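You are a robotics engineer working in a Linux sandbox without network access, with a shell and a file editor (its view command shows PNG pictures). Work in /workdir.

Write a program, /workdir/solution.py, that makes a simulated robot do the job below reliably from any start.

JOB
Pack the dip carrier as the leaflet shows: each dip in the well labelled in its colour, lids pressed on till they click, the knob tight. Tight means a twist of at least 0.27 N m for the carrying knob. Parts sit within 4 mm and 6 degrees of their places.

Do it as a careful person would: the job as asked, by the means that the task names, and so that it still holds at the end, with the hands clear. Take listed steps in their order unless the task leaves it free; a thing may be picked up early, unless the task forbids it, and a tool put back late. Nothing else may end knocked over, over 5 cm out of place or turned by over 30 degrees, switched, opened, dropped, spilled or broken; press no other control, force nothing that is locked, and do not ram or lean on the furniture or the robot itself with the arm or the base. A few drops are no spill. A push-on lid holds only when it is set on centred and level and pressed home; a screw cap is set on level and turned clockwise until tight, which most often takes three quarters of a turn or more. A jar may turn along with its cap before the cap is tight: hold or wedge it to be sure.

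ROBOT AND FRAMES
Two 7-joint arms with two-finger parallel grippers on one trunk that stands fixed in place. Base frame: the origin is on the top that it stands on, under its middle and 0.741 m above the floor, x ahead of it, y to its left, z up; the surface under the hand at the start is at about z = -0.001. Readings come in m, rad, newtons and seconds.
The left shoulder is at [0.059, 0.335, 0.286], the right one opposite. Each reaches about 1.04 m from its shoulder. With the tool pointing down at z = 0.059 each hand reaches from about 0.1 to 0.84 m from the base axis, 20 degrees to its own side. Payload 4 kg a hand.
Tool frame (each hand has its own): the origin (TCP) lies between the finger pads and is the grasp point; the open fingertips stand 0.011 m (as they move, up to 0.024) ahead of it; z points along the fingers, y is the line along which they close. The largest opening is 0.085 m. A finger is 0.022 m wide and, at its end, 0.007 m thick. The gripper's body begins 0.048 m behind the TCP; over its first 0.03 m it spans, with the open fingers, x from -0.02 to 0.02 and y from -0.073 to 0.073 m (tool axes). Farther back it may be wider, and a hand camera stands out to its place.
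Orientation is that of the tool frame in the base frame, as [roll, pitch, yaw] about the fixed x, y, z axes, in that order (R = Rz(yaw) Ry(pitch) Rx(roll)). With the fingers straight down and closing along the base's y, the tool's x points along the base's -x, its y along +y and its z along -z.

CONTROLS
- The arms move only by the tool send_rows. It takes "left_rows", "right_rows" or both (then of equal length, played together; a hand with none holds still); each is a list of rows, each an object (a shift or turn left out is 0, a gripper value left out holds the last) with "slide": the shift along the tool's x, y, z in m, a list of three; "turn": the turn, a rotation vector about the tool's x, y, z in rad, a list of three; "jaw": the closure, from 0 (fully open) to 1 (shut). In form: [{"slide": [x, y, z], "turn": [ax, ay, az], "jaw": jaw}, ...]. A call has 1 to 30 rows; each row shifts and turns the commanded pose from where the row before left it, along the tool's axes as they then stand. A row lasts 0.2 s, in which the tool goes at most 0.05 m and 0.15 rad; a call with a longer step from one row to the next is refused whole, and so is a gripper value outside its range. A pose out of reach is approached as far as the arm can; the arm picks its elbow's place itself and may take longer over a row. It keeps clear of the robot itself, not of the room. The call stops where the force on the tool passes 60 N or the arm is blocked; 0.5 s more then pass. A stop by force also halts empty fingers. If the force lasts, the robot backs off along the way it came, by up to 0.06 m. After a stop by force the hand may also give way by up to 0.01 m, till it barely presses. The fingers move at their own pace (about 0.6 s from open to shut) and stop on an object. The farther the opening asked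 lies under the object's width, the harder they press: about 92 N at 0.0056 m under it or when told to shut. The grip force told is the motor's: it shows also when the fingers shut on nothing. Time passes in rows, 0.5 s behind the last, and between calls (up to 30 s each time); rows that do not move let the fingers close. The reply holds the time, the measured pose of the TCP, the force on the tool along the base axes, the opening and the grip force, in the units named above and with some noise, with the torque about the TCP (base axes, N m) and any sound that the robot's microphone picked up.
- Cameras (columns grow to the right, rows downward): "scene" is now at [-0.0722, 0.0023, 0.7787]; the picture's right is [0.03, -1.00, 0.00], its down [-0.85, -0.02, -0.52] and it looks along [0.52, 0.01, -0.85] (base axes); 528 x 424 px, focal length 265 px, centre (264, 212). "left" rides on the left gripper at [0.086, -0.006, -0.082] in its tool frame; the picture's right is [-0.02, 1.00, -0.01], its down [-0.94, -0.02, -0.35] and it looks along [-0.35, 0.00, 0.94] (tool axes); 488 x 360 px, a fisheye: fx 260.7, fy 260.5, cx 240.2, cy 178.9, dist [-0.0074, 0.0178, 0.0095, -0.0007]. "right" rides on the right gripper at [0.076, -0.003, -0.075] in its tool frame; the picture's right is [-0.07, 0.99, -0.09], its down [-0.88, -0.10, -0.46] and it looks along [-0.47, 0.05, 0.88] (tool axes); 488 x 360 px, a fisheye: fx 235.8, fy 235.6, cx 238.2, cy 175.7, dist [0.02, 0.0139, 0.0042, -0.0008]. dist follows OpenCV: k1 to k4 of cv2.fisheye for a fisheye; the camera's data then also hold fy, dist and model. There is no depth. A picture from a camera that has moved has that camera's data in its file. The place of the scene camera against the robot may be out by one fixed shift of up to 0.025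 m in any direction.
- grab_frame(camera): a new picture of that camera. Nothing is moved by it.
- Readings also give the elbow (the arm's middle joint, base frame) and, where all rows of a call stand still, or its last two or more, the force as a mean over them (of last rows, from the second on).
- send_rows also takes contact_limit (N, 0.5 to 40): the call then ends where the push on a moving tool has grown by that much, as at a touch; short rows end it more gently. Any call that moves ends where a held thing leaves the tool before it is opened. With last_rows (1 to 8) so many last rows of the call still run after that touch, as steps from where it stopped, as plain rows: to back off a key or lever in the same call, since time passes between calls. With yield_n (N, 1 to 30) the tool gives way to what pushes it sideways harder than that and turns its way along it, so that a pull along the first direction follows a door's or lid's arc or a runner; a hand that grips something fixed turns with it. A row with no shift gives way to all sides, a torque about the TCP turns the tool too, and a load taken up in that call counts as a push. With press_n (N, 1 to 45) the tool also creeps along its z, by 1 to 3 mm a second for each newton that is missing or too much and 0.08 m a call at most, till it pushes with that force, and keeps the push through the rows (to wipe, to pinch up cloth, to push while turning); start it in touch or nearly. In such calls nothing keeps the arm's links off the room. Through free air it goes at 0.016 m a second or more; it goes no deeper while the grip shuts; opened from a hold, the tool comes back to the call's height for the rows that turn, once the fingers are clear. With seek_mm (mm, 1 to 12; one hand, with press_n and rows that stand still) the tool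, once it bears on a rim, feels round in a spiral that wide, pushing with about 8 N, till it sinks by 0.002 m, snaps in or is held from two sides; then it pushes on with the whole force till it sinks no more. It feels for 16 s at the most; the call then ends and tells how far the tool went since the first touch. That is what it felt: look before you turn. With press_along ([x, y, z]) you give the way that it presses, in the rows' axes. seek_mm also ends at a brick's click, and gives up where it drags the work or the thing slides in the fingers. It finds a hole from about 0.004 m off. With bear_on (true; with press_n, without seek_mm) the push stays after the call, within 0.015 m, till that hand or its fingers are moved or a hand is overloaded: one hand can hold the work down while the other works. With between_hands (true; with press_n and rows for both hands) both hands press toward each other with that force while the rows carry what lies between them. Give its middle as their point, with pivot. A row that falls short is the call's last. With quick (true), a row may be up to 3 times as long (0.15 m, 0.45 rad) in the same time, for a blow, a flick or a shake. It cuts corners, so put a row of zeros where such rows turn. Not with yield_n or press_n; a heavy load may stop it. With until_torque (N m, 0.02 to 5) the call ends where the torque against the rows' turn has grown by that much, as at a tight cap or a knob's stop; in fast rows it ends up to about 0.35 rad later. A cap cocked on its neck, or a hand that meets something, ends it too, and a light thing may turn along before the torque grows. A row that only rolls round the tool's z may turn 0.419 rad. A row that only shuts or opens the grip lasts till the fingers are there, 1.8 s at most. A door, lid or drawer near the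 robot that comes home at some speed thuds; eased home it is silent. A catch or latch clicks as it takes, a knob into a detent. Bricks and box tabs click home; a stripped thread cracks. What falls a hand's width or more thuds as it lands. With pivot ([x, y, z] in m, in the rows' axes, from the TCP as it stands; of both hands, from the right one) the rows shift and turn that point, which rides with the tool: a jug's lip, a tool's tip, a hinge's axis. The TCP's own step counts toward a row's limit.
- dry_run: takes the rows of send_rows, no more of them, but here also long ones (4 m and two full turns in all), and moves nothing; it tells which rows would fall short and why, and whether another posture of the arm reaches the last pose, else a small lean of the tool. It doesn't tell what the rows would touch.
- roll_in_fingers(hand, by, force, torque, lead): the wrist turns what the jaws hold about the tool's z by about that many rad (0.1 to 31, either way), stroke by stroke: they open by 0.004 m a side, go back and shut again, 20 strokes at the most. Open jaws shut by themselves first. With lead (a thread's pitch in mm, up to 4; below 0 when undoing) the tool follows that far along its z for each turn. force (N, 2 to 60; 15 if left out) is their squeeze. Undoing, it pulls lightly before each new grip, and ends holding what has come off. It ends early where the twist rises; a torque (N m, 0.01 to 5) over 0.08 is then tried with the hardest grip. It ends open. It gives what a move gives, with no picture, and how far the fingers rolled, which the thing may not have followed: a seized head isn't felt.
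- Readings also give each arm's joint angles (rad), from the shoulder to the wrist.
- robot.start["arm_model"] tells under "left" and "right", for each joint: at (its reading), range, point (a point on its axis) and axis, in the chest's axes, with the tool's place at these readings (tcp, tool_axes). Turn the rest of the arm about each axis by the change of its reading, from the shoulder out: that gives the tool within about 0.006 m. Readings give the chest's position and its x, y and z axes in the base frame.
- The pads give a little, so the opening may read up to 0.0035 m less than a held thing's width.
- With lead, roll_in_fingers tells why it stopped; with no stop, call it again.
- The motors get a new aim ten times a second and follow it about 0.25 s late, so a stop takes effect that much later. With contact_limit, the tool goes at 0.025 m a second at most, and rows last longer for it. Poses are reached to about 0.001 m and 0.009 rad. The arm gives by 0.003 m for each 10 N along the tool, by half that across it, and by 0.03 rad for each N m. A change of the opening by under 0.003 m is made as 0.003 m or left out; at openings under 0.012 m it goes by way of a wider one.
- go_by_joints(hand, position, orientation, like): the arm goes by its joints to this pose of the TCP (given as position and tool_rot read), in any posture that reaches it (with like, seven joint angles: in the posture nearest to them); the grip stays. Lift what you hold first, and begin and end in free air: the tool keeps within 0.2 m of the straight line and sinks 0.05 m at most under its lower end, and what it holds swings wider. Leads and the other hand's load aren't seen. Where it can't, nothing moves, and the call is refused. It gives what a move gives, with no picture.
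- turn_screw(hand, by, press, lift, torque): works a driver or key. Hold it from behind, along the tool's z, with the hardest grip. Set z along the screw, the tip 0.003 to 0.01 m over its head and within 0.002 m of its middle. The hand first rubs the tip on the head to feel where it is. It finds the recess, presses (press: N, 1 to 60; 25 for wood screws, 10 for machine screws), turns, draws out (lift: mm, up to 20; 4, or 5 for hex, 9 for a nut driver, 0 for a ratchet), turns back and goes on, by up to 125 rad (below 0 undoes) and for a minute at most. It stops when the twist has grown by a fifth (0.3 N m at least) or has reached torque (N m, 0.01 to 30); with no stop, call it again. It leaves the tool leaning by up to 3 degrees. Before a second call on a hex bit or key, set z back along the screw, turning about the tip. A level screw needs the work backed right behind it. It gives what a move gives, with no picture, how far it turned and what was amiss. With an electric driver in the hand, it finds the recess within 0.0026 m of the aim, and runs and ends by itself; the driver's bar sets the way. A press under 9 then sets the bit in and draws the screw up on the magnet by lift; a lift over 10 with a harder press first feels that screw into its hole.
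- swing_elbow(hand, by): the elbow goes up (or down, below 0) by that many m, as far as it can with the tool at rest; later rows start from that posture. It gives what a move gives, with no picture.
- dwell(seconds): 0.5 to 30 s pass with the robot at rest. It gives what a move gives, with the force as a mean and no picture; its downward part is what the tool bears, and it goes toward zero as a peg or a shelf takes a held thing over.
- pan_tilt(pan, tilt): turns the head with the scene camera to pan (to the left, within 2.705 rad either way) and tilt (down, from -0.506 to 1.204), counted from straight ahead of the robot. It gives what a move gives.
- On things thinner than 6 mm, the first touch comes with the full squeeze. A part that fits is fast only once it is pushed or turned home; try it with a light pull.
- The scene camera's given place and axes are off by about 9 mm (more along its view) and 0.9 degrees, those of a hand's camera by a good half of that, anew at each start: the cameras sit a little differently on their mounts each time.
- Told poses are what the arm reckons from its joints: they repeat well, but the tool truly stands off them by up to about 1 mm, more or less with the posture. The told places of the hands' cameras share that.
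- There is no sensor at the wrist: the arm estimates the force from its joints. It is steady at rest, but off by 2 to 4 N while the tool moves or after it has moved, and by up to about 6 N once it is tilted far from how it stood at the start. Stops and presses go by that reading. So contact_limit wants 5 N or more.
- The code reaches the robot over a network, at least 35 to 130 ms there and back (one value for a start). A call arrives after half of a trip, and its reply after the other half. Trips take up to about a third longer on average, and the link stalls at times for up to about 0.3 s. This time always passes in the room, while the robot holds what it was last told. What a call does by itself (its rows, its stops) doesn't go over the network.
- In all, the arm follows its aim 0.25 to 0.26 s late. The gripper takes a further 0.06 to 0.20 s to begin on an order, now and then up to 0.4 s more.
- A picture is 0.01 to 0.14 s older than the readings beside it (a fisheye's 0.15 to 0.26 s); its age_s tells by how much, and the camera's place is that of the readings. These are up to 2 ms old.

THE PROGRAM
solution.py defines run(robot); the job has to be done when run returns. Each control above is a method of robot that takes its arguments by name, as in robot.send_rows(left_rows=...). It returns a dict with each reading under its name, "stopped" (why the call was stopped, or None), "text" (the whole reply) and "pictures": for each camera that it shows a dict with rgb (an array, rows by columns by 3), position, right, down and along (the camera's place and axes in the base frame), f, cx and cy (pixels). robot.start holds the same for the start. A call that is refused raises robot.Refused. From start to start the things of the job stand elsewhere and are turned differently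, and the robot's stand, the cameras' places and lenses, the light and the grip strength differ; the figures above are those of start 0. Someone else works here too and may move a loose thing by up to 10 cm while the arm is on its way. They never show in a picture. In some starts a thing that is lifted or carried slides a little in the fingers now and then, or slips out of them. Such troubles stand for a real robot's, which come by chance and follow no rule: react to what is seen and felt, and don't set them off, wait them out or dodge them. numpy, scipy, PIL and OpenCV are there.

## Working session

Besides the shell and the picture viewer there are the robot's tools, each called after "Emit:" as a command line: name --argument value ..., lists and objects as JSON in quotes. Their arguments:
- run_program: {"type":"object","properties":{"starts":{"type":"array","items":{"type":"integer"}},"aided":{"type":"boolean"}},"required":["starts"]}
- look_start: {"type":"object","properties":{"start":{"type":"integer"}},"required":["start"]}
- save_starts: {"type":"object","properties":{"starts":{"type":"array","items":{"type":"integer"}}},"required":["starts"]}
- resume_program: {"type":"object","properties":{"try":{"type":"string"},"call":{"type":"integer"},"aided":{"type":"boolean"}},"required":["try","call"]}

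Start 0 reads:
time_s: 0.0
left_position: [0.4167, 0.1941, 0.325]
left_tool_rot: [3.142, 0.0, 3.14]
left_force: [0.0, 0.0, 0.0]
left_ft_torque: [0.0, 0.0, 0.0]
left_grip_width: 0.085
left_gripper_force: 0.1
left_joint angles: [-0.141, 0.23, -0.632, 1.587, 0.138, 1.37, 2.635]
left_elbow: [0.1511, 0.349, 0.6962]
right_position: [0.4408, -0.133, 0.3412]
right_tool_rot: [3.14, 0.002, -3.141]
right_force: [0.0, 0.0, 0.0]
right_ft_torque: [0.0, 0.0, 0.0]
right_grip_width: 0.085
right_gripper_force: 0.0
right_joint angles: [0.014, 0.351, -0.674, 1.4, 0.218, 1.464, 2.463]
right_elbow: [0.201, -0.335, 0.6821]
chest position: [0.0, 0.0001, 0.2858]
chest axes: [[1.0, -0.0004, 0.0], [0.0004, 1.0, 0.0], [0.0, 0.0, 1.0]]
head pan, tilt: [0.026, 1.025]
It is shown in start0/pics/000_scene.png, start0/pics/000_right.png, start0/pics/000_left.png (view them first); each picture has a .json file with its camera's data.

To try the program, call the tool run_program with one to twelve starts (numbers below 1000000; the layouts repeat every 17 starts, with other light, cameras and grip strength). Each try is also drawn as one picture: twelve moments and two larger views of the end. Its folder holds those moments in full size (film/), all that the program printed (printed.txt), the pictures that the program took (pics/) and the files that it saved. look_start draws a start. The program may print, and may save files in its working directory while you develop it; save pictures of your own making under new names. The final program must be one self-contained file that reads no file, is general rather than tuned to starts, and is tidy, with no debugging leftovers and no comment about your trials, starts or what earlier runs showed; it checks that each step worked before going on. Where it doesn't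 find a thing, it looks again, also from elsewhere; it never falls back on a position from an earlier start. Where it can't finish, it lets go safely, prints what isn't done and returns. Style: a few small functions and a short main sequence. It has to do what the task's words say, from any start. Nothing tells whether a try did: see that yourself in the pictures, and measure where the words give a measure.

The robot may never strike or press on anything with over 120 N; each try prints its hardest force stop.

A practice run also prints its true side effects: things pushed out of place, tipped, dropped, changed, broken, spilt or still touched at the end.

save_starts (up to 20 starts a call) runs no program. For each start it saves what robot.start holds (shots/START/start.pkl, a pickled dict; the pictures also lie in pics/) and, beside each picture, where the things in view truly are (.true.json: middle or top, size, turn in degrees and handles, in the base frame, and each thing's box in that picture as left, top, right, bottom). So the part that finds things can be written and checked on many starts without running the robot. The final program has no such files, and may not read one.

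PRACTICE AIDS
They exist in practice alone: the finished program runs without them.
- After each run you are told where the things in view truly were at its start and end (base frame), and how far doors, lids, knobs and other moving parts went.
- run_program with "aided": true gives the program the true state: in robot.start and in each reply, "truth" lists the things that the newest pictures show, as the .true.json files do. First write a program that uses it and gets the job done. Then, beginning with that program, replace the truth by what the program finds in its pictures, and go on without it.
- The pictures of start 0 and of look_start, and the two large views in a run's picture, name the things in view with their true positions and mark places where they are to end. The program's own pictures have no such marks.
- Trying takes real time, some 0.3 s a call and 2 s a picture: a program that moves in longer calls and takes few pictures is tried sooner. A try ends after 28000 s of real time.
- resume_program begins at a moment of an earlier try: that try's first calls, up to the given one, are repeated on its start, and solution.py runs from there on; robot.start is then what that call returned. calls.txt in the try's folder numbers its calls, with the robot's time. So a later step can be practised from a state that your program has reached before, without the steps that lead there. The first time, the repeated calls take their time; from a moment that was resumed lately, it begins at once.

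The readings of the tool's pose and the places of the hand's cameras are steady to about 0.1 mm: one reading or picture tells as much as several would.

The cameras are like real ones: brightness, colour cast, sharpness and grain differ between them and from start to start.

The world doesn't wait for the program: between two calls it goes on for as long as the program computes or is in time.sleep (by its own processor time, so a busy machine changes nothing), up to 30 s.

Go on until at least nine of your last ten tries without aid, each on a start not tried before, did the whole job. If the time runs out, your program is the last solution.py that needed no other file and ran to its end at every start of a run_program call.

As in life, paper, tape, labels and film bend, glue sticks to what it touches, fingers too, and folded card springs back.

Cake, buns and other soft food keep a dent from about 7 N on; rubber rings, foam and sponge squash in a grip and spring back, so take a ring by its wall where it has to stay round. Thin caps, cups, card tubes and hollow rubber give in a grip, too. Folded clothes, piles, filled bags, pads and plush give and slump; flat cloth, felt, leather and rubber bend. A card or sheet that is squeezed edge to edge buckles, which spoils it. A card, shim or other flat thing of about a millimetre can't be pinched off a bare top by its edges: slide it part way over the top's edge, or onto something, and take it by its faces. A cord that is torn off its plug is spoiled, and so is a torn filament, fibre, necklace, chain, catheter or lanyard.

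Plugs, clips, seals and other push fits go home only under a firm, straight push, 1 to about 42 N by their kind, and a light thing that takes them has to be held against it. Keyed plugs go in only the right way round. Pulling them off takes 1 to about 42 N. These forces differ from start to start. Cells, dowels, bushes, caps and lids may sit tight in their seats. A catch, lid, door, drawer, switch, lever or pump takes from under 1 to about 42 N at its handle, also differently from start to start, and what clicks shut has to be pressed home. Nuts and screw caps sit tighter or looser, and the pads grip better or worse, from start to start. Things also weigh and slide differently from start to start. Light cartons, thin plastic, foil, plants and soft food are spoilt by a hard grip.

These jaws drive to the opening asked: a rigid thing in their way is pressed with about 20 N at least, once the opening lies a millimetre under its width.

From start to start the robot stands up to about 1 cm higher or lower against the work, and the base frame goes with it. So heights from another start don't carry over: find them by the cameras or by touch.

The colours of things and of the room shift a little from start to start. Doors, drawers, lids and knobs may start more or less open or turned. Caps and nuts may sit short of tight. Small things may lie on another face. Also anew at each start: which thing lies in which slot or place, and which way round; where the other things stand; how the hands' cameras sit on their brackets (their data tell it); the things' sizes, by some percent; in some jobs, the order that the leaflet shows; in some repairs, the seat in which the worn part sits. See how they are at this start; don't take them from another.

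```bash
cd /workdir; ls -laR . | head -50; cat start0/pics/*.json; nproc; python3 -c "import cv2,scipy,numpy;print(cv2.__version__,scipy.__version__,numpy.__version__)"
```

```text
.:
total 16
drwxr-xr-x  4 agent agent 4096 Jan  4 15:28 .
drwxr-xr-x 22 root  root  4096 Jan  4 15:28 ..
drwxr-xr-x  2 agent agent 4096 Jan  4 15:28 pics
drwxr-xr-x  3 agent agent 4096 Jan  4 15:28 start0

./pics:
total 8
drwxr-xr-x 2 agent agent 4096 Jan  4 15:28 .
drwxr-xr-x 4 agent agent 4096 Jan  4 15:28 ..

./start0:
total 12
drwxr-xr-x 3 agent agent 4096 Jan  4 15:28 .
drwxr-xr-x 4 agent agent 4096 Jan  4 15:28 ..
drwxr-xr-x 2 agent agent 4096 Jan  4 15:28 pics

./start0/pics:
total 928
drwxr-xr-x 2 agent agent   4096 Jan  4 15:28 .
drwxr-xr-x 3 agent agent   4096 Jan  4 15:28 ..
-rw-r--r-- 1 agent agent    273 Jan  1  1970 000_left.json
-rw-r--r-- 1 agent agent 296716 Jan  1  1970 000_left.png
-rw-r--r-- 1 agent agent    273 Jan  1  1970 000_right.json
-rw-r--r-- 1 agent agent 264650 Jan  1  1970 000_right.png
-rw-r--r-- 1 agent agent    197 Jan  1  1970 000_scene.json
-rw-r--r-- 1 agent agent 364514 Jan  1  1970 000_scene.png
{"position": [0.3309, 0.1898, 0.4062], "right": [0.0216, 0.9997, 0.0096], "down": [0.936, -0.0235, 0.3512], "along": [0.3514, 0.0014, -0.9362], "f": 260.7, "cx": 240.2, "cy": 178.9, "fy": 260.5, "dist": [-0.0074, 0.0178, 0.0095, -0.0007], "model": "fisheye", "age_s": 0.21}{"position": [0.3644, -0.1358, 0.4162], "right": [0.0655, 0.9935, 0.0927], "down": [0.8815, -0.1012, 0.4612], "along": [0.4677, 0.0515, -0.8824], "f": 235.8, "cx": 238.2, "cy": 175.7, "fy": 235.6, "dist": [0.02, 0.0139, 0.0042, -0.0008], "model": "fisheye", "age_s": 0.177}{"position": [-0.0722, 0.0023, 0.7787], "right": [0.0261, -0.9997, 0.0], "down": [-0.8538, -0.0223, -0.5201], "along": [0.52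, 0.0136, -0.8541], "f": 264.7, "cx": 264.0, "cy": 212.0, "age_s": 0.087}2
4.12.0 1.16.1 2.3.5
```

View /workdir/start0/pics/000_scene.png

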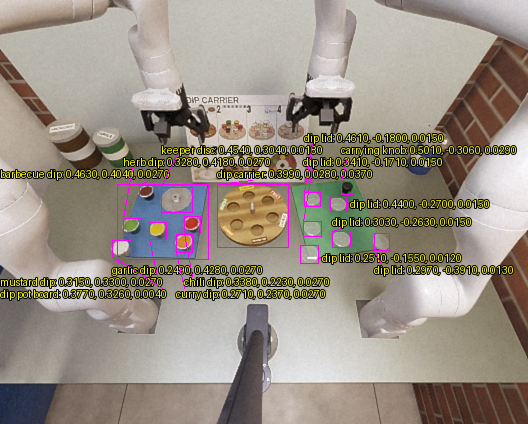

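View /workdir/start0/pics/000_right.png

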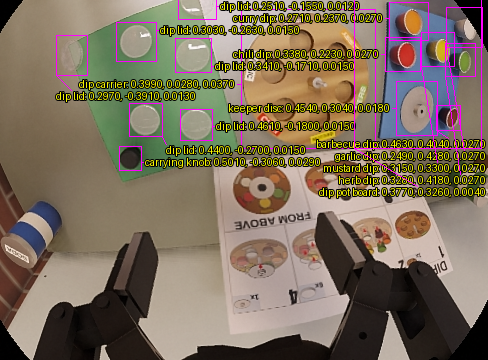

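View /workdir/start0/pics/000_left.png

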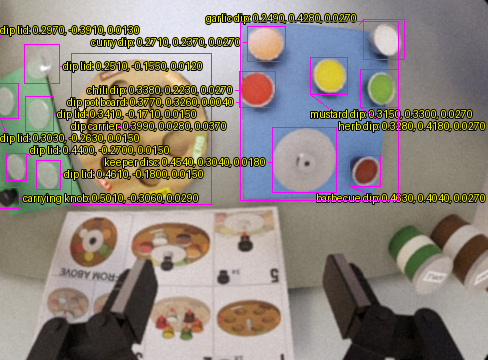

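Emit:
save_starts --starts '[0,1,2,3,4,5,6,7,8,9,10,11,12,13,14,15,16]'

```text
shots/0: start.pkl, pics/000_scene.true.json, pics/000_right.true.json, pics/000_left.true.json
shots/1: start.pkl, pics/000_scene.true.json, pics/000_right.true.json, pics/000_left.true.json
shots/2: start.pkl, pics/000_scene.true.json, pics/000_right.true.json, pics/000_left.true.json
shots/3: start.pkl, pics/000_scene.true.json, pics/000_right.true.json, pics/000_left.true.json
shots/4: start.pkl, pics/000_scene.true.json, pics/000_right.true.json, pics/000_left.true.json
shots/5: start.pkl, pics/000_scene.true.json, pics/000_right.true.json, pics/000_left.true.json
shots/6: start.pkl, pics/000_scene.true.json, pics/000_right.true.json, pics/000_left.true.json
shots/7: start.pkl, pics/000_scene.true.json, pics/000_right.true.json, pics/000_left.true.json
shots/8: start.pkl, pics/000_scene.true.json, pics/000_right.true.json, pics/000_left.true.json
shots/9: start.pkl, pics/000_scene.true.json, pics/000_right.true.json, pics/000_left.true.json
shots/10: start.pkl, pics/000_scene.true.json, pics/000_right.true.json, pics/000_left.true.json
shots/11: start.pkl, pics/000_scene.true.json, pics/000_right.true.json, pics/000_left.true.json
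shots/12: start.pkl, pics/000_scene.true.json, pics/000_right.true.json, pics/000_left.true.json
shots/13: start.pkl, pics/000_scene.true.json, pics/000_right.true.json, pics/000_left.true.json
shots/14: start.pkl, pics/000_scene.true.json, pics/000_right.true.json, pics/000_left.true.json
shots/15: start.pkl, pics/000_scene.true.json, pics/000_right.true.json, pics/000_left.true.json
shots/16: start.pkl, pics/000_scene.true.json, pics/000_right.true.json, pics/000_left.true.json
```

Emit:
look_start --start 1

```text
time_s: 0.0
left_position: [0.4721, 0.2698, 0.3105]
left_tool_rot: [3.141, 0.002, 3.14]
left_force: [0.0, 0.0, 0.0]
left_ft_torque: [0.0, 0.0, 0.0]
left_grip_width: 0.0852
left_gripper_force: 0.1
left_joint angles: [-0.527, 0.422, -0.997, 1.515, 0.358, 1.398, 2.651]
left_elbow: [0.201, 0.4221, 0.672]
right_position: [0.5351, -0.0964, 0.2537]
right_tool_rot: [-3.141, 0.0, -3.141]
right_force: [0.0, 0.0, 0.0]
right_ft_torque: [0.0, 0.0, 0.0]
right_grip_width: 0.0852
right_gripper_force: 0.0
right_joint angles: [0.197, 0.613, -0.478, 1.246, 0.276, 1.346, 2.482]
right_elbow: [0.2961, -0.2891, 0.6319]
chest position: [0.0001, 0.0001, 0.2857]
chest axes: [[1.0, -0.0004, 0.0], [0.0004, 1.0, 0.0], [0.0, 0.0, 1.0]]
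head pan, tilt: [0.281, 1.161]
pictures: runs/002_start1/pics/000_scene.png, runs/002_start1/pics/000_right.png, runs/002_start1/pics/000_left.png
```

```bash
cd /workdir; ls shots/0 shots/0/pics; python3 -m json.tool --compact shots/0/pics/000_scene.true.json | sed 's/},{/},\n{/g'; python3 -c "
import pickle
d=pickle.load(open('shots/0/start.pkl','rb'))
for k,v in d.items():
    if k=='pictures':
        for c,p in v.items(): print(c,{a:(b.shape if a=='rgb' else b) for a,b in p.items()})
    else: print(k,repr(v))
"
```

```text
shots/0:
pics
start.pkl

shots/0/pics:
000_left.json
000_left.png
000_left.true.json
000_right.json
000_right.png
000_right.true.json
000_scene.json
000_scene.png
000_scene.true.json
{"time_s":0.0,"things":[{"name":"dip carrier","centre":[0.399,0.028,0.037],"size":[0.242,0.242,0.076],"yaw":-76.0,"tilt":0,"foot_top_z":[-0.001,0.075],"box":[217,184,288,247]},
{"name":"barbecue dip","centre":[0.463,0.404,0.027],"size":[0.05,0.05,0.036],"yaw":-31.0,"tilt":0,"foot_top_z":[0.01,0.045],"box":[139,185,155,201]},
{"name":"garlic dip","centre":[0.249,0.428,0.027],"size":[0.05,0.05,0.036],"yaw":35.0,"tilt":0,"foot_top_z":[0.01,0.045],"box":[112,240,131,257]},
{"name":"chili dip","centre":[0.338,0.223,0.027],"size":[0.05,0.05,0.036],"yaw":-10.0,"tilt":0,"foot_top_z":[0.01,0.045],"box":[184,216,200,233]},
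{"name":"mustard dip","centre":[0.315,0.33,0.027],"size":[0.05,0.05,0.036],"yaw":-86.0,"tilt":0,"foot_top_z":[0.01,0.045],"box":[149,222,166,239]},
{"name":"herb dip","centre":[0.328,0.418,0.027],"size":[0.05,0.05,0.036],"yaw":71.0,"tilt":0,"foot_top_z":[0.01,0.045],"box":[123,218,141,235]},
{"name":"curry dip","centre":[0.271,0.237,0.027],"size":[0.05,0.05,0.036],"yaw":-93.0,"tilt":0,"foot_top_z":[0.01,0.045],"box":[176,234,192,252]},
{"name":"keeper disc","centre":[0.454,0.304,0.018],"size":[0.109,0.109,0.016],"yaw":101.0,"tilt":0,"foot_top_z":[0.01,0.025],"box":[161,187,192,212]},
{"name":"dip lid","centre":[0.251,-0.155,0.012],"size":[0.055,0.055,0.01],"yaw":115.0,"tilt":16,"foot_top_z":[-0.003,0.026],"box":[300,245,318,263]},
{"name":"dip lid","centre":[0.303,-0.263,0.015],"size":[0.055,0.055,0.01],"yaw":-95.0,"tilt":0,"foot_top_z":[0.01,0.02],"box":[332,231,350,247]},
{"name":"dip lid","centre":[0.297,-0.391,0.013],"size":[0.055,0.055,0.01],"yaw":23.0,"tilt":19,"foot_top_z":[-0.005,0.03],"box":[374,233,389,250]},
{"name":"dip lid","centre":[0.341,-0.171,0.015],"size":[0.055,0.055,0.01],"yaw":-65.0,"tilt":0,"foot_top_z":[0.01,0.02],"box":[303,221,321,236]},
{"name":"dip lid","centre":[0.461,-0.18,0.015],"size":[0.055,0.055,0.01],"yaw":-151.0,"tilt":0,"foot_top_z":[0.01,0.02],"box":[304,192,320,206]},
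{"name":"dip lid","centre":[0.44,-0.27,0.015],"size":[0.055,0.055,0.01],"yaw":88.0,"tilt":0,"foot_top_z":[0.01,0.02],"box":[330,197,346,211]},
{"name":"carrying knob","centre":[0.501,-0.306,0.029],"size":[0.038,0.038,0.04],"yaw":67.0,"tilt":0,"foot_top_z":[0.01,0.049],"box":[341,181,353,194]},
{"name":"dip pot board","centre":[0.377,0.326,0.004],"size":[0.248,0.291,0.011],"yaw":-90.0,"tilt":0,"foot_top_z":[-0.001,0.01],"box":[117,184,208,259]}]}
stopped None
text 'time_s: 0.0\nleft_position: [0.4167, 0.1941, 0.325]\nleft_tool_rot: [3.142, 0.0, 3.14]\nleft_force: [0.0, 0.0, 0.0]\nleft_ft_torque: [0.0, 0.0, 0.0]\nleft_grip_width: 0.085\nleft_gripper_force: 0.1\nleft_joint angles: [-0.141, 0.23, -0.632, 1.587, 0.138, 1.37, 2.635]\nleft_elbow: [0.1511, 0.349, 0.6962]\nright_position: [0.4408, -0.133, 0.3412]\nright_tool_rot: [3.14, 0.002, -3.141]\nright_force: [0.0, 0.0, 0.0]\nright_ft_torque: [0.0, 0.0, 0.0]\nright_grip_width: 0.085\nright_gripper_force: 0.0\nright_joint angles: [0.014, 0.351, -0.674, 1.4, 0.218, 1.464, 2.463]\nright_elbow: [0.201, -0.335, 0.6821]\nchest position: [0.0, 0.0001, 0.2858]\nchest axes: [[1.0, -0.0004, 0.0], [0.0004, 1.0, 0.0], [0.0, 0.0, 1.0]]\nhead pan, tilt: [0.026, 1.025]'
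time_s 0.0
left_position [0.4167, 0.1941, 0.325]
left_tool_rot [3.142, 0.0, 3.14]
left_force [0.0, 0.0, 0.0]
left_ft_torque [0.0, 0.0, 0.0]
left_grip_width 0.085
left_gripper_force 0.1
left_joint angles [-0.141, 0.23, -0.632, 1.587, 0.138, 1.37, 2.635]
left_elbow [0.1511, 0.349, 0.6962]
right_position [0.4408, -0.133, 0.3412]
right_tool_rot [3.14, 0.002, -3.141]
right_force [0.0, 0.0, 0.0]
right_ft_torque [0.0, 0.0, 0.0]
right_grip_width 0.085
right_gripper_force 0.0
right_joint angles [0.014, 0.351, -0.674, 1.4, 0.218, 1.464, 2.463]
right_elbow [0.201, -0.335, 0.6821]
chest position [0.0, 0.0001, 0.2858]
chest axes [[1.0, -0.0004, 0.0], [0.0004, 1.0, 0.0], [0.0, 0.0, 1.0]]
head pan, tilt [0.026, 1.025]
scene {'position': array([-0.0722,  0.0023,  0.7787]), 'right': array([ 0.0261, -0.9997,  0.    ]), 'down': array([-0.8538, -0.0223, -0.5201]), 'along': array([ 0.52  ,  0.0136, -0.8541]), 'f': 264.7, 'cx': 264.0, 'cy': 212.0, 'age_s': 0.087, 'rgb': (424, 528, 3)}
right {'position': array([ 0.3644, -0.1358,  0.4162]), 'right': array([0.0655, 0.9935, 0.0927]), 'down': array([ 0.8815, -0.1012,  0.4612]), 'along': array([ 0.4677,  0.0515, -0.8824]), 'f': 235.8, 'cx': 238.2, 'cy': 175.7, 'fy': 235.6, 'dist': array([ 0.02  ,  0.0139,  0.0042, -0.0008]), 'model': 'fisheye', 'age_s': 0.177, 'rgb': (360, 488, 3)}
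left {'position': array([0.3309, 0.1898, 0.4062]), 'right': array([0.0216, 0.9997, 0.0096]), 'down': array([ 0.936 , -0.0235,  0.3512]), 'along': array([ 0.3514,  0.0014, -0.9362]), 'f': 260.7, 'cx': 240.2, 'cy': 178.9, 'fy': 260.5, 'dist': array([-0.0074,  0.0178,  0.0095, -0.0007]), 'model': 'fisheye', 'age_s': 0.21, 'rgb': (360, 488, 3)}
arm_model {'left': {'at': [-0.14067, 0.23021, -0.63216, 1.58685, 0.13806, 1.37078, 2.63615], 'range': [[-3.05433, 3.05433], [-2.19911, 2.19911], [-3.05433, 3.05433], [0.03491, 2.53073], [-3.05433, 3.05433], [-2.04204, 2.04204], [-3.05433, 3.05433]], 'point': [[0.06, 0.33, -0.1283], [0.0592, 0.3353, 0.0], [0.1059, 0.3484, 0.2049], [0.1505, 0.3495, 0.4106], [0.3262, 0.2448, 0.3698], [0.4168, 0.1943, 0.3486], [0.4166, 0.1942, 0.1812]], 'axis': [[0.0, 0.0, -1.0], [-0.1403, 0.9901, 0.0], [0.2259, 0.032, 0.9736], [0.4564, 0.8795, -0.1348], [0.8569, -0.4753, -0.1997], [0.4851, 0.8745, 0.0], [-0.0009, 0.0005, -1.0]], 'slides': [False, False, False, False, False, False, False], 'tcp': [0.4165, 0.1943, 0.0391], 'tool_axes': [[-1.0, 0.001, 0.0009], [0.001, 1.0, 0.0005], [-0.0009, 0.0005, -1.0]]}, 'right': {'at': [0.01414, 0.35046, -0.67282, 1.39975, 0.21729, 1.46381, 2.46301], 'range': [[-3.05433, 3.05433], [-2.19911, 2.19911], [-3.05433, 3.05433], [0.03491, 2.53073], [-3.05433, 3.05433], [-2.04204, 2.04204], [-3.05433, 3.05433]], 'point': [[0.06, -0.33, -0.1283], [0.0601, -0.3354, 0.0], [0.1324, -0.3407, 0.1976], [0.2008, -0.3348, 0.3966], [0.3582, -0.1995, 0.3761], [0.44, -0.1332, 0.365], [0.4402, -0.1329, 0.1976]], 'axis': [[0.0, 0.0, 1.0], [-0.0142, 0.9999, 0.0], [-0.3433, -0.0049, -0.9392], [-0.5964, 0.7736, 0.214], [-0.7734, -0.6252, 0.1048], [-0.6287, 0.7777, -0.0004], [-0.0019, -0.001, 1.0]], 'slides': [False, False, False, False, False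, False, False], 'tcp': [0.4405, -0.1327, 0.0555], 'tool_axes': [[-1.0, -0.0012, -0.0019], [-0.0012, 1.0, 0.001], [0.0019, 0.001, -1.0]]}}
```

View /workdir/runs/002_start1/pics/000_scene.png

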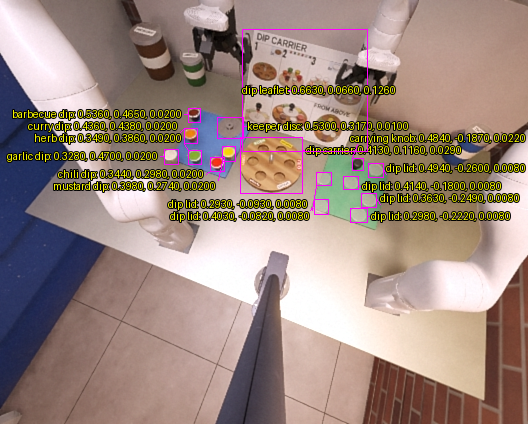

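```bash
cd /workdir; cat > tools_truth.py <<'E'
import json,glob
def truth(s):
    out={}
    for c in ['scene','left','right']:
        for t in json.load(open(f'shots/{s}/pics/000_{c}.true.json'))['things']:
            out[(t['name'],tuple(t['centre']))]=t
    return list(out.values())
E
python3 -c "
from tools_truth import *
for s in range(17):
    T=truth(s)
    print('---',s)
    seen=set()
    for t in T:
        n=t['name']
        if n.endswith(' dip'): n='pot'
        if n in seen and t['tilt']==0: continue
        seen.add(n)
        print(t['name'],t['centre'],t['size'],t['yaw'],t['tilt'],t['foot_top_z'],[k for k in t if k not in ('name','centre','size','yaw','tilt','foot_top_z','box')] or '')
"
python3 -c "
import pickle,numpy as np,cv2
ims=[pickle.load(open(f'shots/{s}/start.pkl','rb'))['pictures']['scene']['rgb'] for s in range(17)]
print([i.shape for i in ims])
ims=[cv2.resize(i,(528,424)) for i in ims]
cv2.imwrite('pics/all.png',np.vstack([np.hstack(ims[i*3:i*3+3]) for i in range(3)])[...,::-1])
cv2.imwrite('pics/all2.png',np.vstack([np.hstack((ims+ims)[9+i*3:9+i*3+3]) for i in range(3)])[...,::-1])
"
```

```text
--- 0
dip carrier [0.399, 0.028, 0.037] [0.242, 0.242, 0.076] -76.0 0 [-0.001, 0.075] 
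barbecue dip [0.463, 0.404, 0.027] [0.05, 0.05, 0.036] -31.0 0 [0.01, 0.045] 
keeper disc [0.454, 0.304, 0.018] [0.109, 0.109, 0.016] 101.0 0 [0.01, 0.025] 
dip lid [0.251, -0.155, 0.012] [0.055, 0.055, 0.01] 115.0 16 [-0.003, 0.026] 
dip lid [0.297, -0.391, 0.013] [0.055, 0.055, 0.01] 23.0 19 [-0.005, 0.03] 
carrying knob [0.501, -0.306, 0.029] [0.038, 0.038, 0.04] 67.0 0 [0.01, 0.049] 
dip pot board [0.377, 0.326, 0.004] [0.248, 0.291, 0.011] -90.0 0 [-0.001, 0.01] 
--- 1
dip carrier [0.413, 0.116, 0.029] [0.23, 0.23, 0.072] -109.0 0 [-0.007, 0.066] 
barbecue dip [0.536, 0.465, 0.02] [0.047, 0.047, 0.034] -132.0 0 [0.003, 0.037] 
keeper disc [0.53, 0.317, 0.01] [0.103, 0.103, 0.015] 170.0 0 [0.003, 0.018] 
dip lid [0.293, -0.093, 0.008] [0.053, 0.053, 0.009] 78.0 0 [0.003, 0.012] 
carrying knob [0.484, -0.187, 0.022] [0.036, 0.036, 0.038] -102.0 0 [0.003, 0.041] 
dip leaflet [0.663, 0.066, 0.126] [0.42, 0.193, 0.265] -95.0 0 [-0.007, 0.259] 
--- 2
dip carrier [0.262, 0.026, 0.038] [0.261, 0.261, 0.082] -81.0 0 [-0.003, 0.079] 
barbecue dip [0.154, 0.281, 0.026] [0.053, 0.053, 0.038] 153.0 0 [0.006, 0.045] 
keeper disc [0.363, 0.257, 0.015] [0.118, 0.118, 0.017] 23.0 0 [0.006, 0.024] 
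dip lid [0.213, -0.18, 0.012] [0.06, 0.06, 0.011] 132.0 0 [0.006, 0.017] 
dip lid [0.173, -0.359, 0.009] [0.06, 0.06, 0.011] 34.0 13 [-0.004, 0.022] 
carrying knob [0.375, -0.257, 0.028] [0.041, 0.041, 0.043] 35.0 0 [0.006, 0.049] 
dip leaflet [0.533, 0.03, 0.13] [0.42, 0.193, 0.265] -88.0 0 [-0.003, 0.263] 
--- 3
dip carrier [0.347, 0.028, 0.029] [0.244, 0.244, 0.077] -86.0 0 [-0.009, 0.067] 
barbecue dip [0.196, 0.415, 0.018] [0.05, 0.05, 0.036] 4.0 0 [0.0, 0.036] 
keeper disc [0.408, 0.264, 0.008] [0.11, 0.11, 0.016] -127.0 0 [0.0, 0.016] 
dip lid [0.48, -0.305, 0.005] [0.056, 0.056, 0.01] 138.0 0 [0.0, 0.01] 
carrying knob [0.257, -0.223, 0.02] [0.038, 0.038, 0.04] 139.0 0 [0.0, 0.04] 
dip lid board [0.386, -0.269, -0.005] [0.242, 0.278, 0.01] -83.0 0 [-0.009, 0.0] 
--- 4
dip carrier [0.384, 0.032, 0.031] [0.249, 0.249, 0.078] 103.0 0 [-0.009, 0.07] 
barbecue dip [0.232, 0.414, 0.015] [0.051, 0.051, 0.037] 51.0 19 [-0.014, 0.044] 
keeper disc [0.455, 0.266, 0.009] [0.112, 0.112, 0.016] 104.0 0 [0.001, 0.017] 
dip lid [0.397, -0.384, 0.003] [0.057, 0.057, 0.01] -96.0 12 [-0.01, 0.015] 
carrying knob [0.455, -0.204, 0.021] [0.039, 0.039, 0.041] 28.0 0 [0.001, 0.042] 
dip leaflet [0.628, 0.056, 0.124] [0.42, 0.193, 0.265] -84.0 0 [-0.009, 0.257] 
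--- 5
dip carrier [0.415, 0.02, 0.033] [0.26, 0.26, 0.082] -89.0 0 [-0.008, 0.074] 
barbecue dip [0.426, 0.191, 0.02] [0.053, 0.053, 0.038] -68.0 0 [0.001, 0.04] 
garlic dip [0.33, 0.421, 0.016] [0.053, 0.053, 0.038] 27.0 18 [-0.014, 0.046] 
keeper disc [0.53, 0.216, 0.01] [0.117, 0.117, 0.017] 164.0 0 [0.001, 0.018] 
dip lid [0.285, -0.166, 0.005] [0.06, 0.06, 0.011] 35.0 15 [-0.011, 0.02] 
dip lid [0.254, -0.346, 0.003] [0.06, 0.06, 0.011] -19.0 10 [-0.009, 0.014] 
dip lid [0.544, -0.266, 0.005] [0.06, 0.06, 0.011] 54.0 15 [-0.011, 0.021] 
carrying knob [0.473, -0.412, 0.013] [0.041, 0.041, 0.043] 168.0 0 [-0.008, 0.035] 
dip leaflet [0.673, -0.013, 0.125] [0.42, 0.193, 0.265] -95.0 0 [-0.008, 0.257] 
--- 6
dip carrier [0.402, -0.029, 0.029] [0.232, 0.232, 0.073] 102.0 0 [-0.007, 0.066] 
barbecue dip [0.354, 0.236, 0.019] [0.048, 0.048, 0.034] -70.0 0 [0.002, 0.036] 
keeper disc [0.475, 0.189, 0.01] [0.105, 0.105, 0.015] -110.0 0 [0.002, 0.017] 
dip lid [0.273, -0.285, 0.003] [0.053, 0.053, 0.01] 129.0 12 [-0.01, 0.015] 
carrying knob [0.524, -0.274, 0.021] [0.036, 0.036, 0.038] -72.0 0 [0.002, 0.04] 
dip lid board [0.427, -0.333, -0.003] [0.25, 0.255, 0.009] -82.0 0 [-0.007, 0.002] 
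--- 7
dip carrier [0.419, 0.105, 0.031] [0.238, 0.238, 0.075] -88.0 0 [-0.007, 0.068] 
barbecue dip [0.378, 0.293, 0.021] [0.049, 0.049, 0.035] 143.0 0 [0.004, 0.039] 
keeper disc [0.52, 0.325, 0.012] [0.107, 0.107, 0.016] 136.0 0 [0.004, 0.019] 
dip lid [0.284, -0.099, 0.006] [0.055, 0.055, 0.01] 141.0 18 [-0.01, 0.022] 
carrying knob [0.445, -0.181, 0.023] [0.037, 0.037, 0.039] 43.0 0 [0.004, 0.043] 
dip lid board [0.434, -0.193, -0.001] [0.244, 0.281, 0.011] -89.0 0 [-0.007, 0.004] 
--- 8
dip carrier [0.413, 0.044, 0.036] [0.235, 0.235, 0.074] -70.0 0 [-0.001, 0.073] 
barbecue dip [0.29, 0.313, 0.027] [0.048, 0.048, 0.035] 103.0 0 [0.009, 0.044] 
keeper disc [0.484, 0.291, 0.017] [0.106, 0.106, 0.015] 11.0 0 [0.009, 0.025] 
dip lid [0.52, -0.21, 0.014] [0.054, 0.054, 0.01] -161.0 0 [0.009, 0.019] 
carrying knob [0.516, -0.134, 0.029] [0.037, 0.037, 0.038] 34.0 0 [0.009, 0.048] 
dip pot board [0.409, 0.316, 0.004] [0.252, 0.288, 0.011] -85.0 0 [-0.001, 0.009] 
--- 9
dip carrier [0.398, -0.091, 0.039] [0.254, 0.254, 0.08] -54.0 0 [-0.001, 0.078] 
barbecue dip [0.124, 0.182, 0.022] [0.052, 0.052, 0.037] -40.0 18 [-0.004, 0.049] 
keeper disc [0.322, 0.127, 0.017] [0.114, 0.114, 0.017] 81.0 0 [0.008, 0.025] 
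dip lid [0.516, -0.298, 0.013] [0.058, 0.058, 0.01] -118.0 0 [0.008, 0.019] 
carrying knob [0.737, -0.351, 0.029] [0.04, 0.04, 0.042] 58.0 0 [0.008, 0.05] 
dip leaflet [0.599, 0.11, 0.131] [0.42, 0.193, 0.265] -41.0 0 [-0.001, 0.264] 
--- 10
dip carrier [0.393, -0.01, 0.031] [0.253, 0.253, 0.08] -92.0 0 [-0.009, 0.071] 
barbecue dip [0.377, 0.333, 0.02] [0.052, 0.052, 0.037] 78.0 0 [0.001, 0.038] 
keeper disc [0.493, 0.223, 0.009] [0.114, 0.114, 0.017] -147.0 0 [0.001, 0.018] 
dip lid [0.27, -0.195, 0.006] [0.058, 0.058, 0.01] 30.0 0 [0.001, 0.011] 
carrying knob [0.462, -0.351, 0.022] [0.039, 0.039, 0.042] -35.0 0 [0.001, 0.043] 
dip pot board [0.42, 0.265, -0.004] [0.226, 0.273, 0.01] -99.0 0 [-0.009, 0.001] 
--- 11
dip carrier [0.423, 0.129, 0.032] [0.262, 0.262, 0.082] -83.0 0 [-0.009, 0.073] 
barbecue dip [0.445, 0.489, 0.02] [0.054, 0.054, 0.039] -147.0 0 [0.0, 0.039] 
keeper disc [0.473, 0.382, 0.009] [0.118, 0.118, 0.017] -15.0 0 [0.0, 0.017] 
dip lid [0.336, -0.232, 0.006] [0.06, 0.06, 0.011] 132.0 0 [0.0, 0.011] 
carrying knob [0.448, -0.142, 0.022] [0.041, 0.041, 0.043] -34.0 0 [0.0, 0.043] 
dip pot board [0.396, 0.403, -0.004] [0.246, 0.288, 0.009] -83.0 0 [-0.009, 0.0] 
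--- 12
dip carrier [0.394, 0.228, 0.038] [0.25, 0.25, 0.079] -4.0 0 [-0.002, 0.077] 
barbecue dip [0.412, 0.603, 0.027] [0.051, 0.051, 0.037] 51.0 0 [0.009, 0.046] 
keeper disc [0.534, 0.452, 0.017] [0.113, 0.113, 0.016] -155.0 0 [0.009, 0.025] 
dip lid [0.286, 0.047, 0.014] [0.057, 0.057, 0.01] 47.0 0 [0.009, 0.019] 
carrying knob [0.482, -0.085, 0.029] [0.039, 0.039, 0.041] -167.0 0 [0.009, 0.05] 
dip lid board [0.408, -0.053, 0.004] [0.251, 0.274, 0.011] -95.0 0 [-0.002, 0.009] 
--- 13
dip carrier [0.418, -0.108, 0.034] [0.257, 0.257, 0.081] -48.0 0 [-0.007, 0.074] 
barbecue dip [0.282, 0.001, 0.022] [0.053, 0.053, 0.038] 19.0 0 [0.004, 0.041] 
keeper disc [0.327, 0.11, 0.012] [0.116, 0.116, 0.017] -145.0 0 [0.004, 0.02] 
dip lid [0.525, -0.368, 0.009] [0.059, 0.059, 0.011] -128.0 0 [0.004, 0.014] 
dip lid [0.643, -0.451, 0.006] [0.059, 0.059, 0.011] -138.0 16 [-0.007, 0.02] 
carrying knob [0.604, -0.178, 0.025] [0.04, 0.04, 0.042] 104.0 0 [0.004, 0.046] 
dip lid board [0.601, -0.319, -0.002] [0.222, 0.274, 0.01] -43.0 0 [-0.007, 0.004] 
--- 14
dip carrier [0.386, 0.044, 0.032] [0.233, 0.233, 0.073] -76.0 0 [-0.005, 0.068] 
barbecue dip [0.251, 0.408, 0.023] [0.048, 0.048, 0.034] 62.0 0 [0.005, 0.04] 
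keeper disc [0.451, 0.264, 0.013] [0.105, 0.105, 0.015] 2.0 0 [0.005, 0.021] 
dip lid [0.318, -0.141, 0.01] [0.053, 0.053, 0.01] -30.0 0 [0.005, 0.015] 
dip lid [0.562, -0.214, 0.007] [0.053, 0.053, 0.01] 165.0 15 [-0.007, 0.02] 
carrying knob [0.505, -0.151, 0.025] [0.036, 0.036, 0.038] 81.0 0 [0.005, 0.044] 
dip lid board [0.413, -0.212, 0.0] [0.225, 0.27, 0.01] -87.0 0 [-0.005, 0.005] 
--- 15
dip carrier [0.396, -0.021, 0.037] [0.252, 0.252, 0.079] -84.0 0 [-0.003, 0.077] 
barbecue dip [0.243, 0.388, 0.026] [0.052, 0.052, 0.037] -87.0 0 [0.008, 0.045] 
keeper disc [0.453, 0.218, 0.016] [0.114, 0.114, 0.017] 53.0 0 [0.008, 0.024] 
dip lid [0.313, -0.205, 0.013] [0.058, 0.058, 0.01] 144.0 0 [0.008, 0.018] 
dip lid [0.284, -0.414, 0.009] [0.058, 0.058, 0.01] -177.0 13 [-0.005, 0.023] 
dip lid [0.464, -0.415, 0.01] [0.058, 0.058, 0.01] -120.0 15 [-0.006, 0.025] 
carrying knob [0.532, -0.246, 0.028] [0.039, 0.039, 0.041] -162.0 0 [0.008, 0.049] 
dip lid board [0.413, -0.285, 0.002] [0.241, 0.283, 0.01] -87.0 0 [-0.003, 0.008] 
--- 16
dip carrier [0.328, -0.062, 0.035] [0.227, 0.227, 0.071] 5.0 0 [-0.001, 0.071] 
barbecue dip [0.473, 0.304, 0.026] [0.046, 0.046, 0.033] -158.0 0 [0.01, 0.043] 
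herb dip [0.3, 0.339, 0.027] [0.046, 0.046, 0.033] -69.0 1 [0.01, 0.044] 
keeper disc [0.438, 0.149, 0.017] [0.102, 0.102, 0.015] -134.0 0 [0.01, 0.025] 
dip lid [0.405, -0.279, 0.014] [0.052, 0.052, 0.009] 152.0 0 [0.01, 0.019] 
dip lid [0.197, -0.433, 0.011] [0.052, 0.052, 0.009] -175.0 17 [-0.003, 0.026] 
dip lid [0.37, -0.459, 0.011] [0.052, 0.052, 0.009] -145.0 17 [-0.004, 0.027] 
dip lid [0.29, -0.458, 0.01] [0.052, 0.052, 0.009] -8.0 14 [-0.001, 0.021] 
carrying knob [0.378, -0.395, 0.028] [0.035, 0.035, 0.037] 168.0 0 [0.01, 0.047] 
dip leaflet [0.59, -0.078, 0.132] [0.42, 0.193, 0.265] -97.0 0 [-0.001, 0.265] 
[(424, 528, 3), (424, 528, 3), (424, 528, 3), (424, 528, 3), (424, 528, 3), (424, 528, 3), (424, 528, 3), (424, 528, 3), (424, 528, 3), (424, 528, 3), (424, 528, 3), (424, 528, 3), (424, 528, 3), (424, 528, 3), (424, 528, 3), (424, 528, 3), (424, 528, 3)]
```

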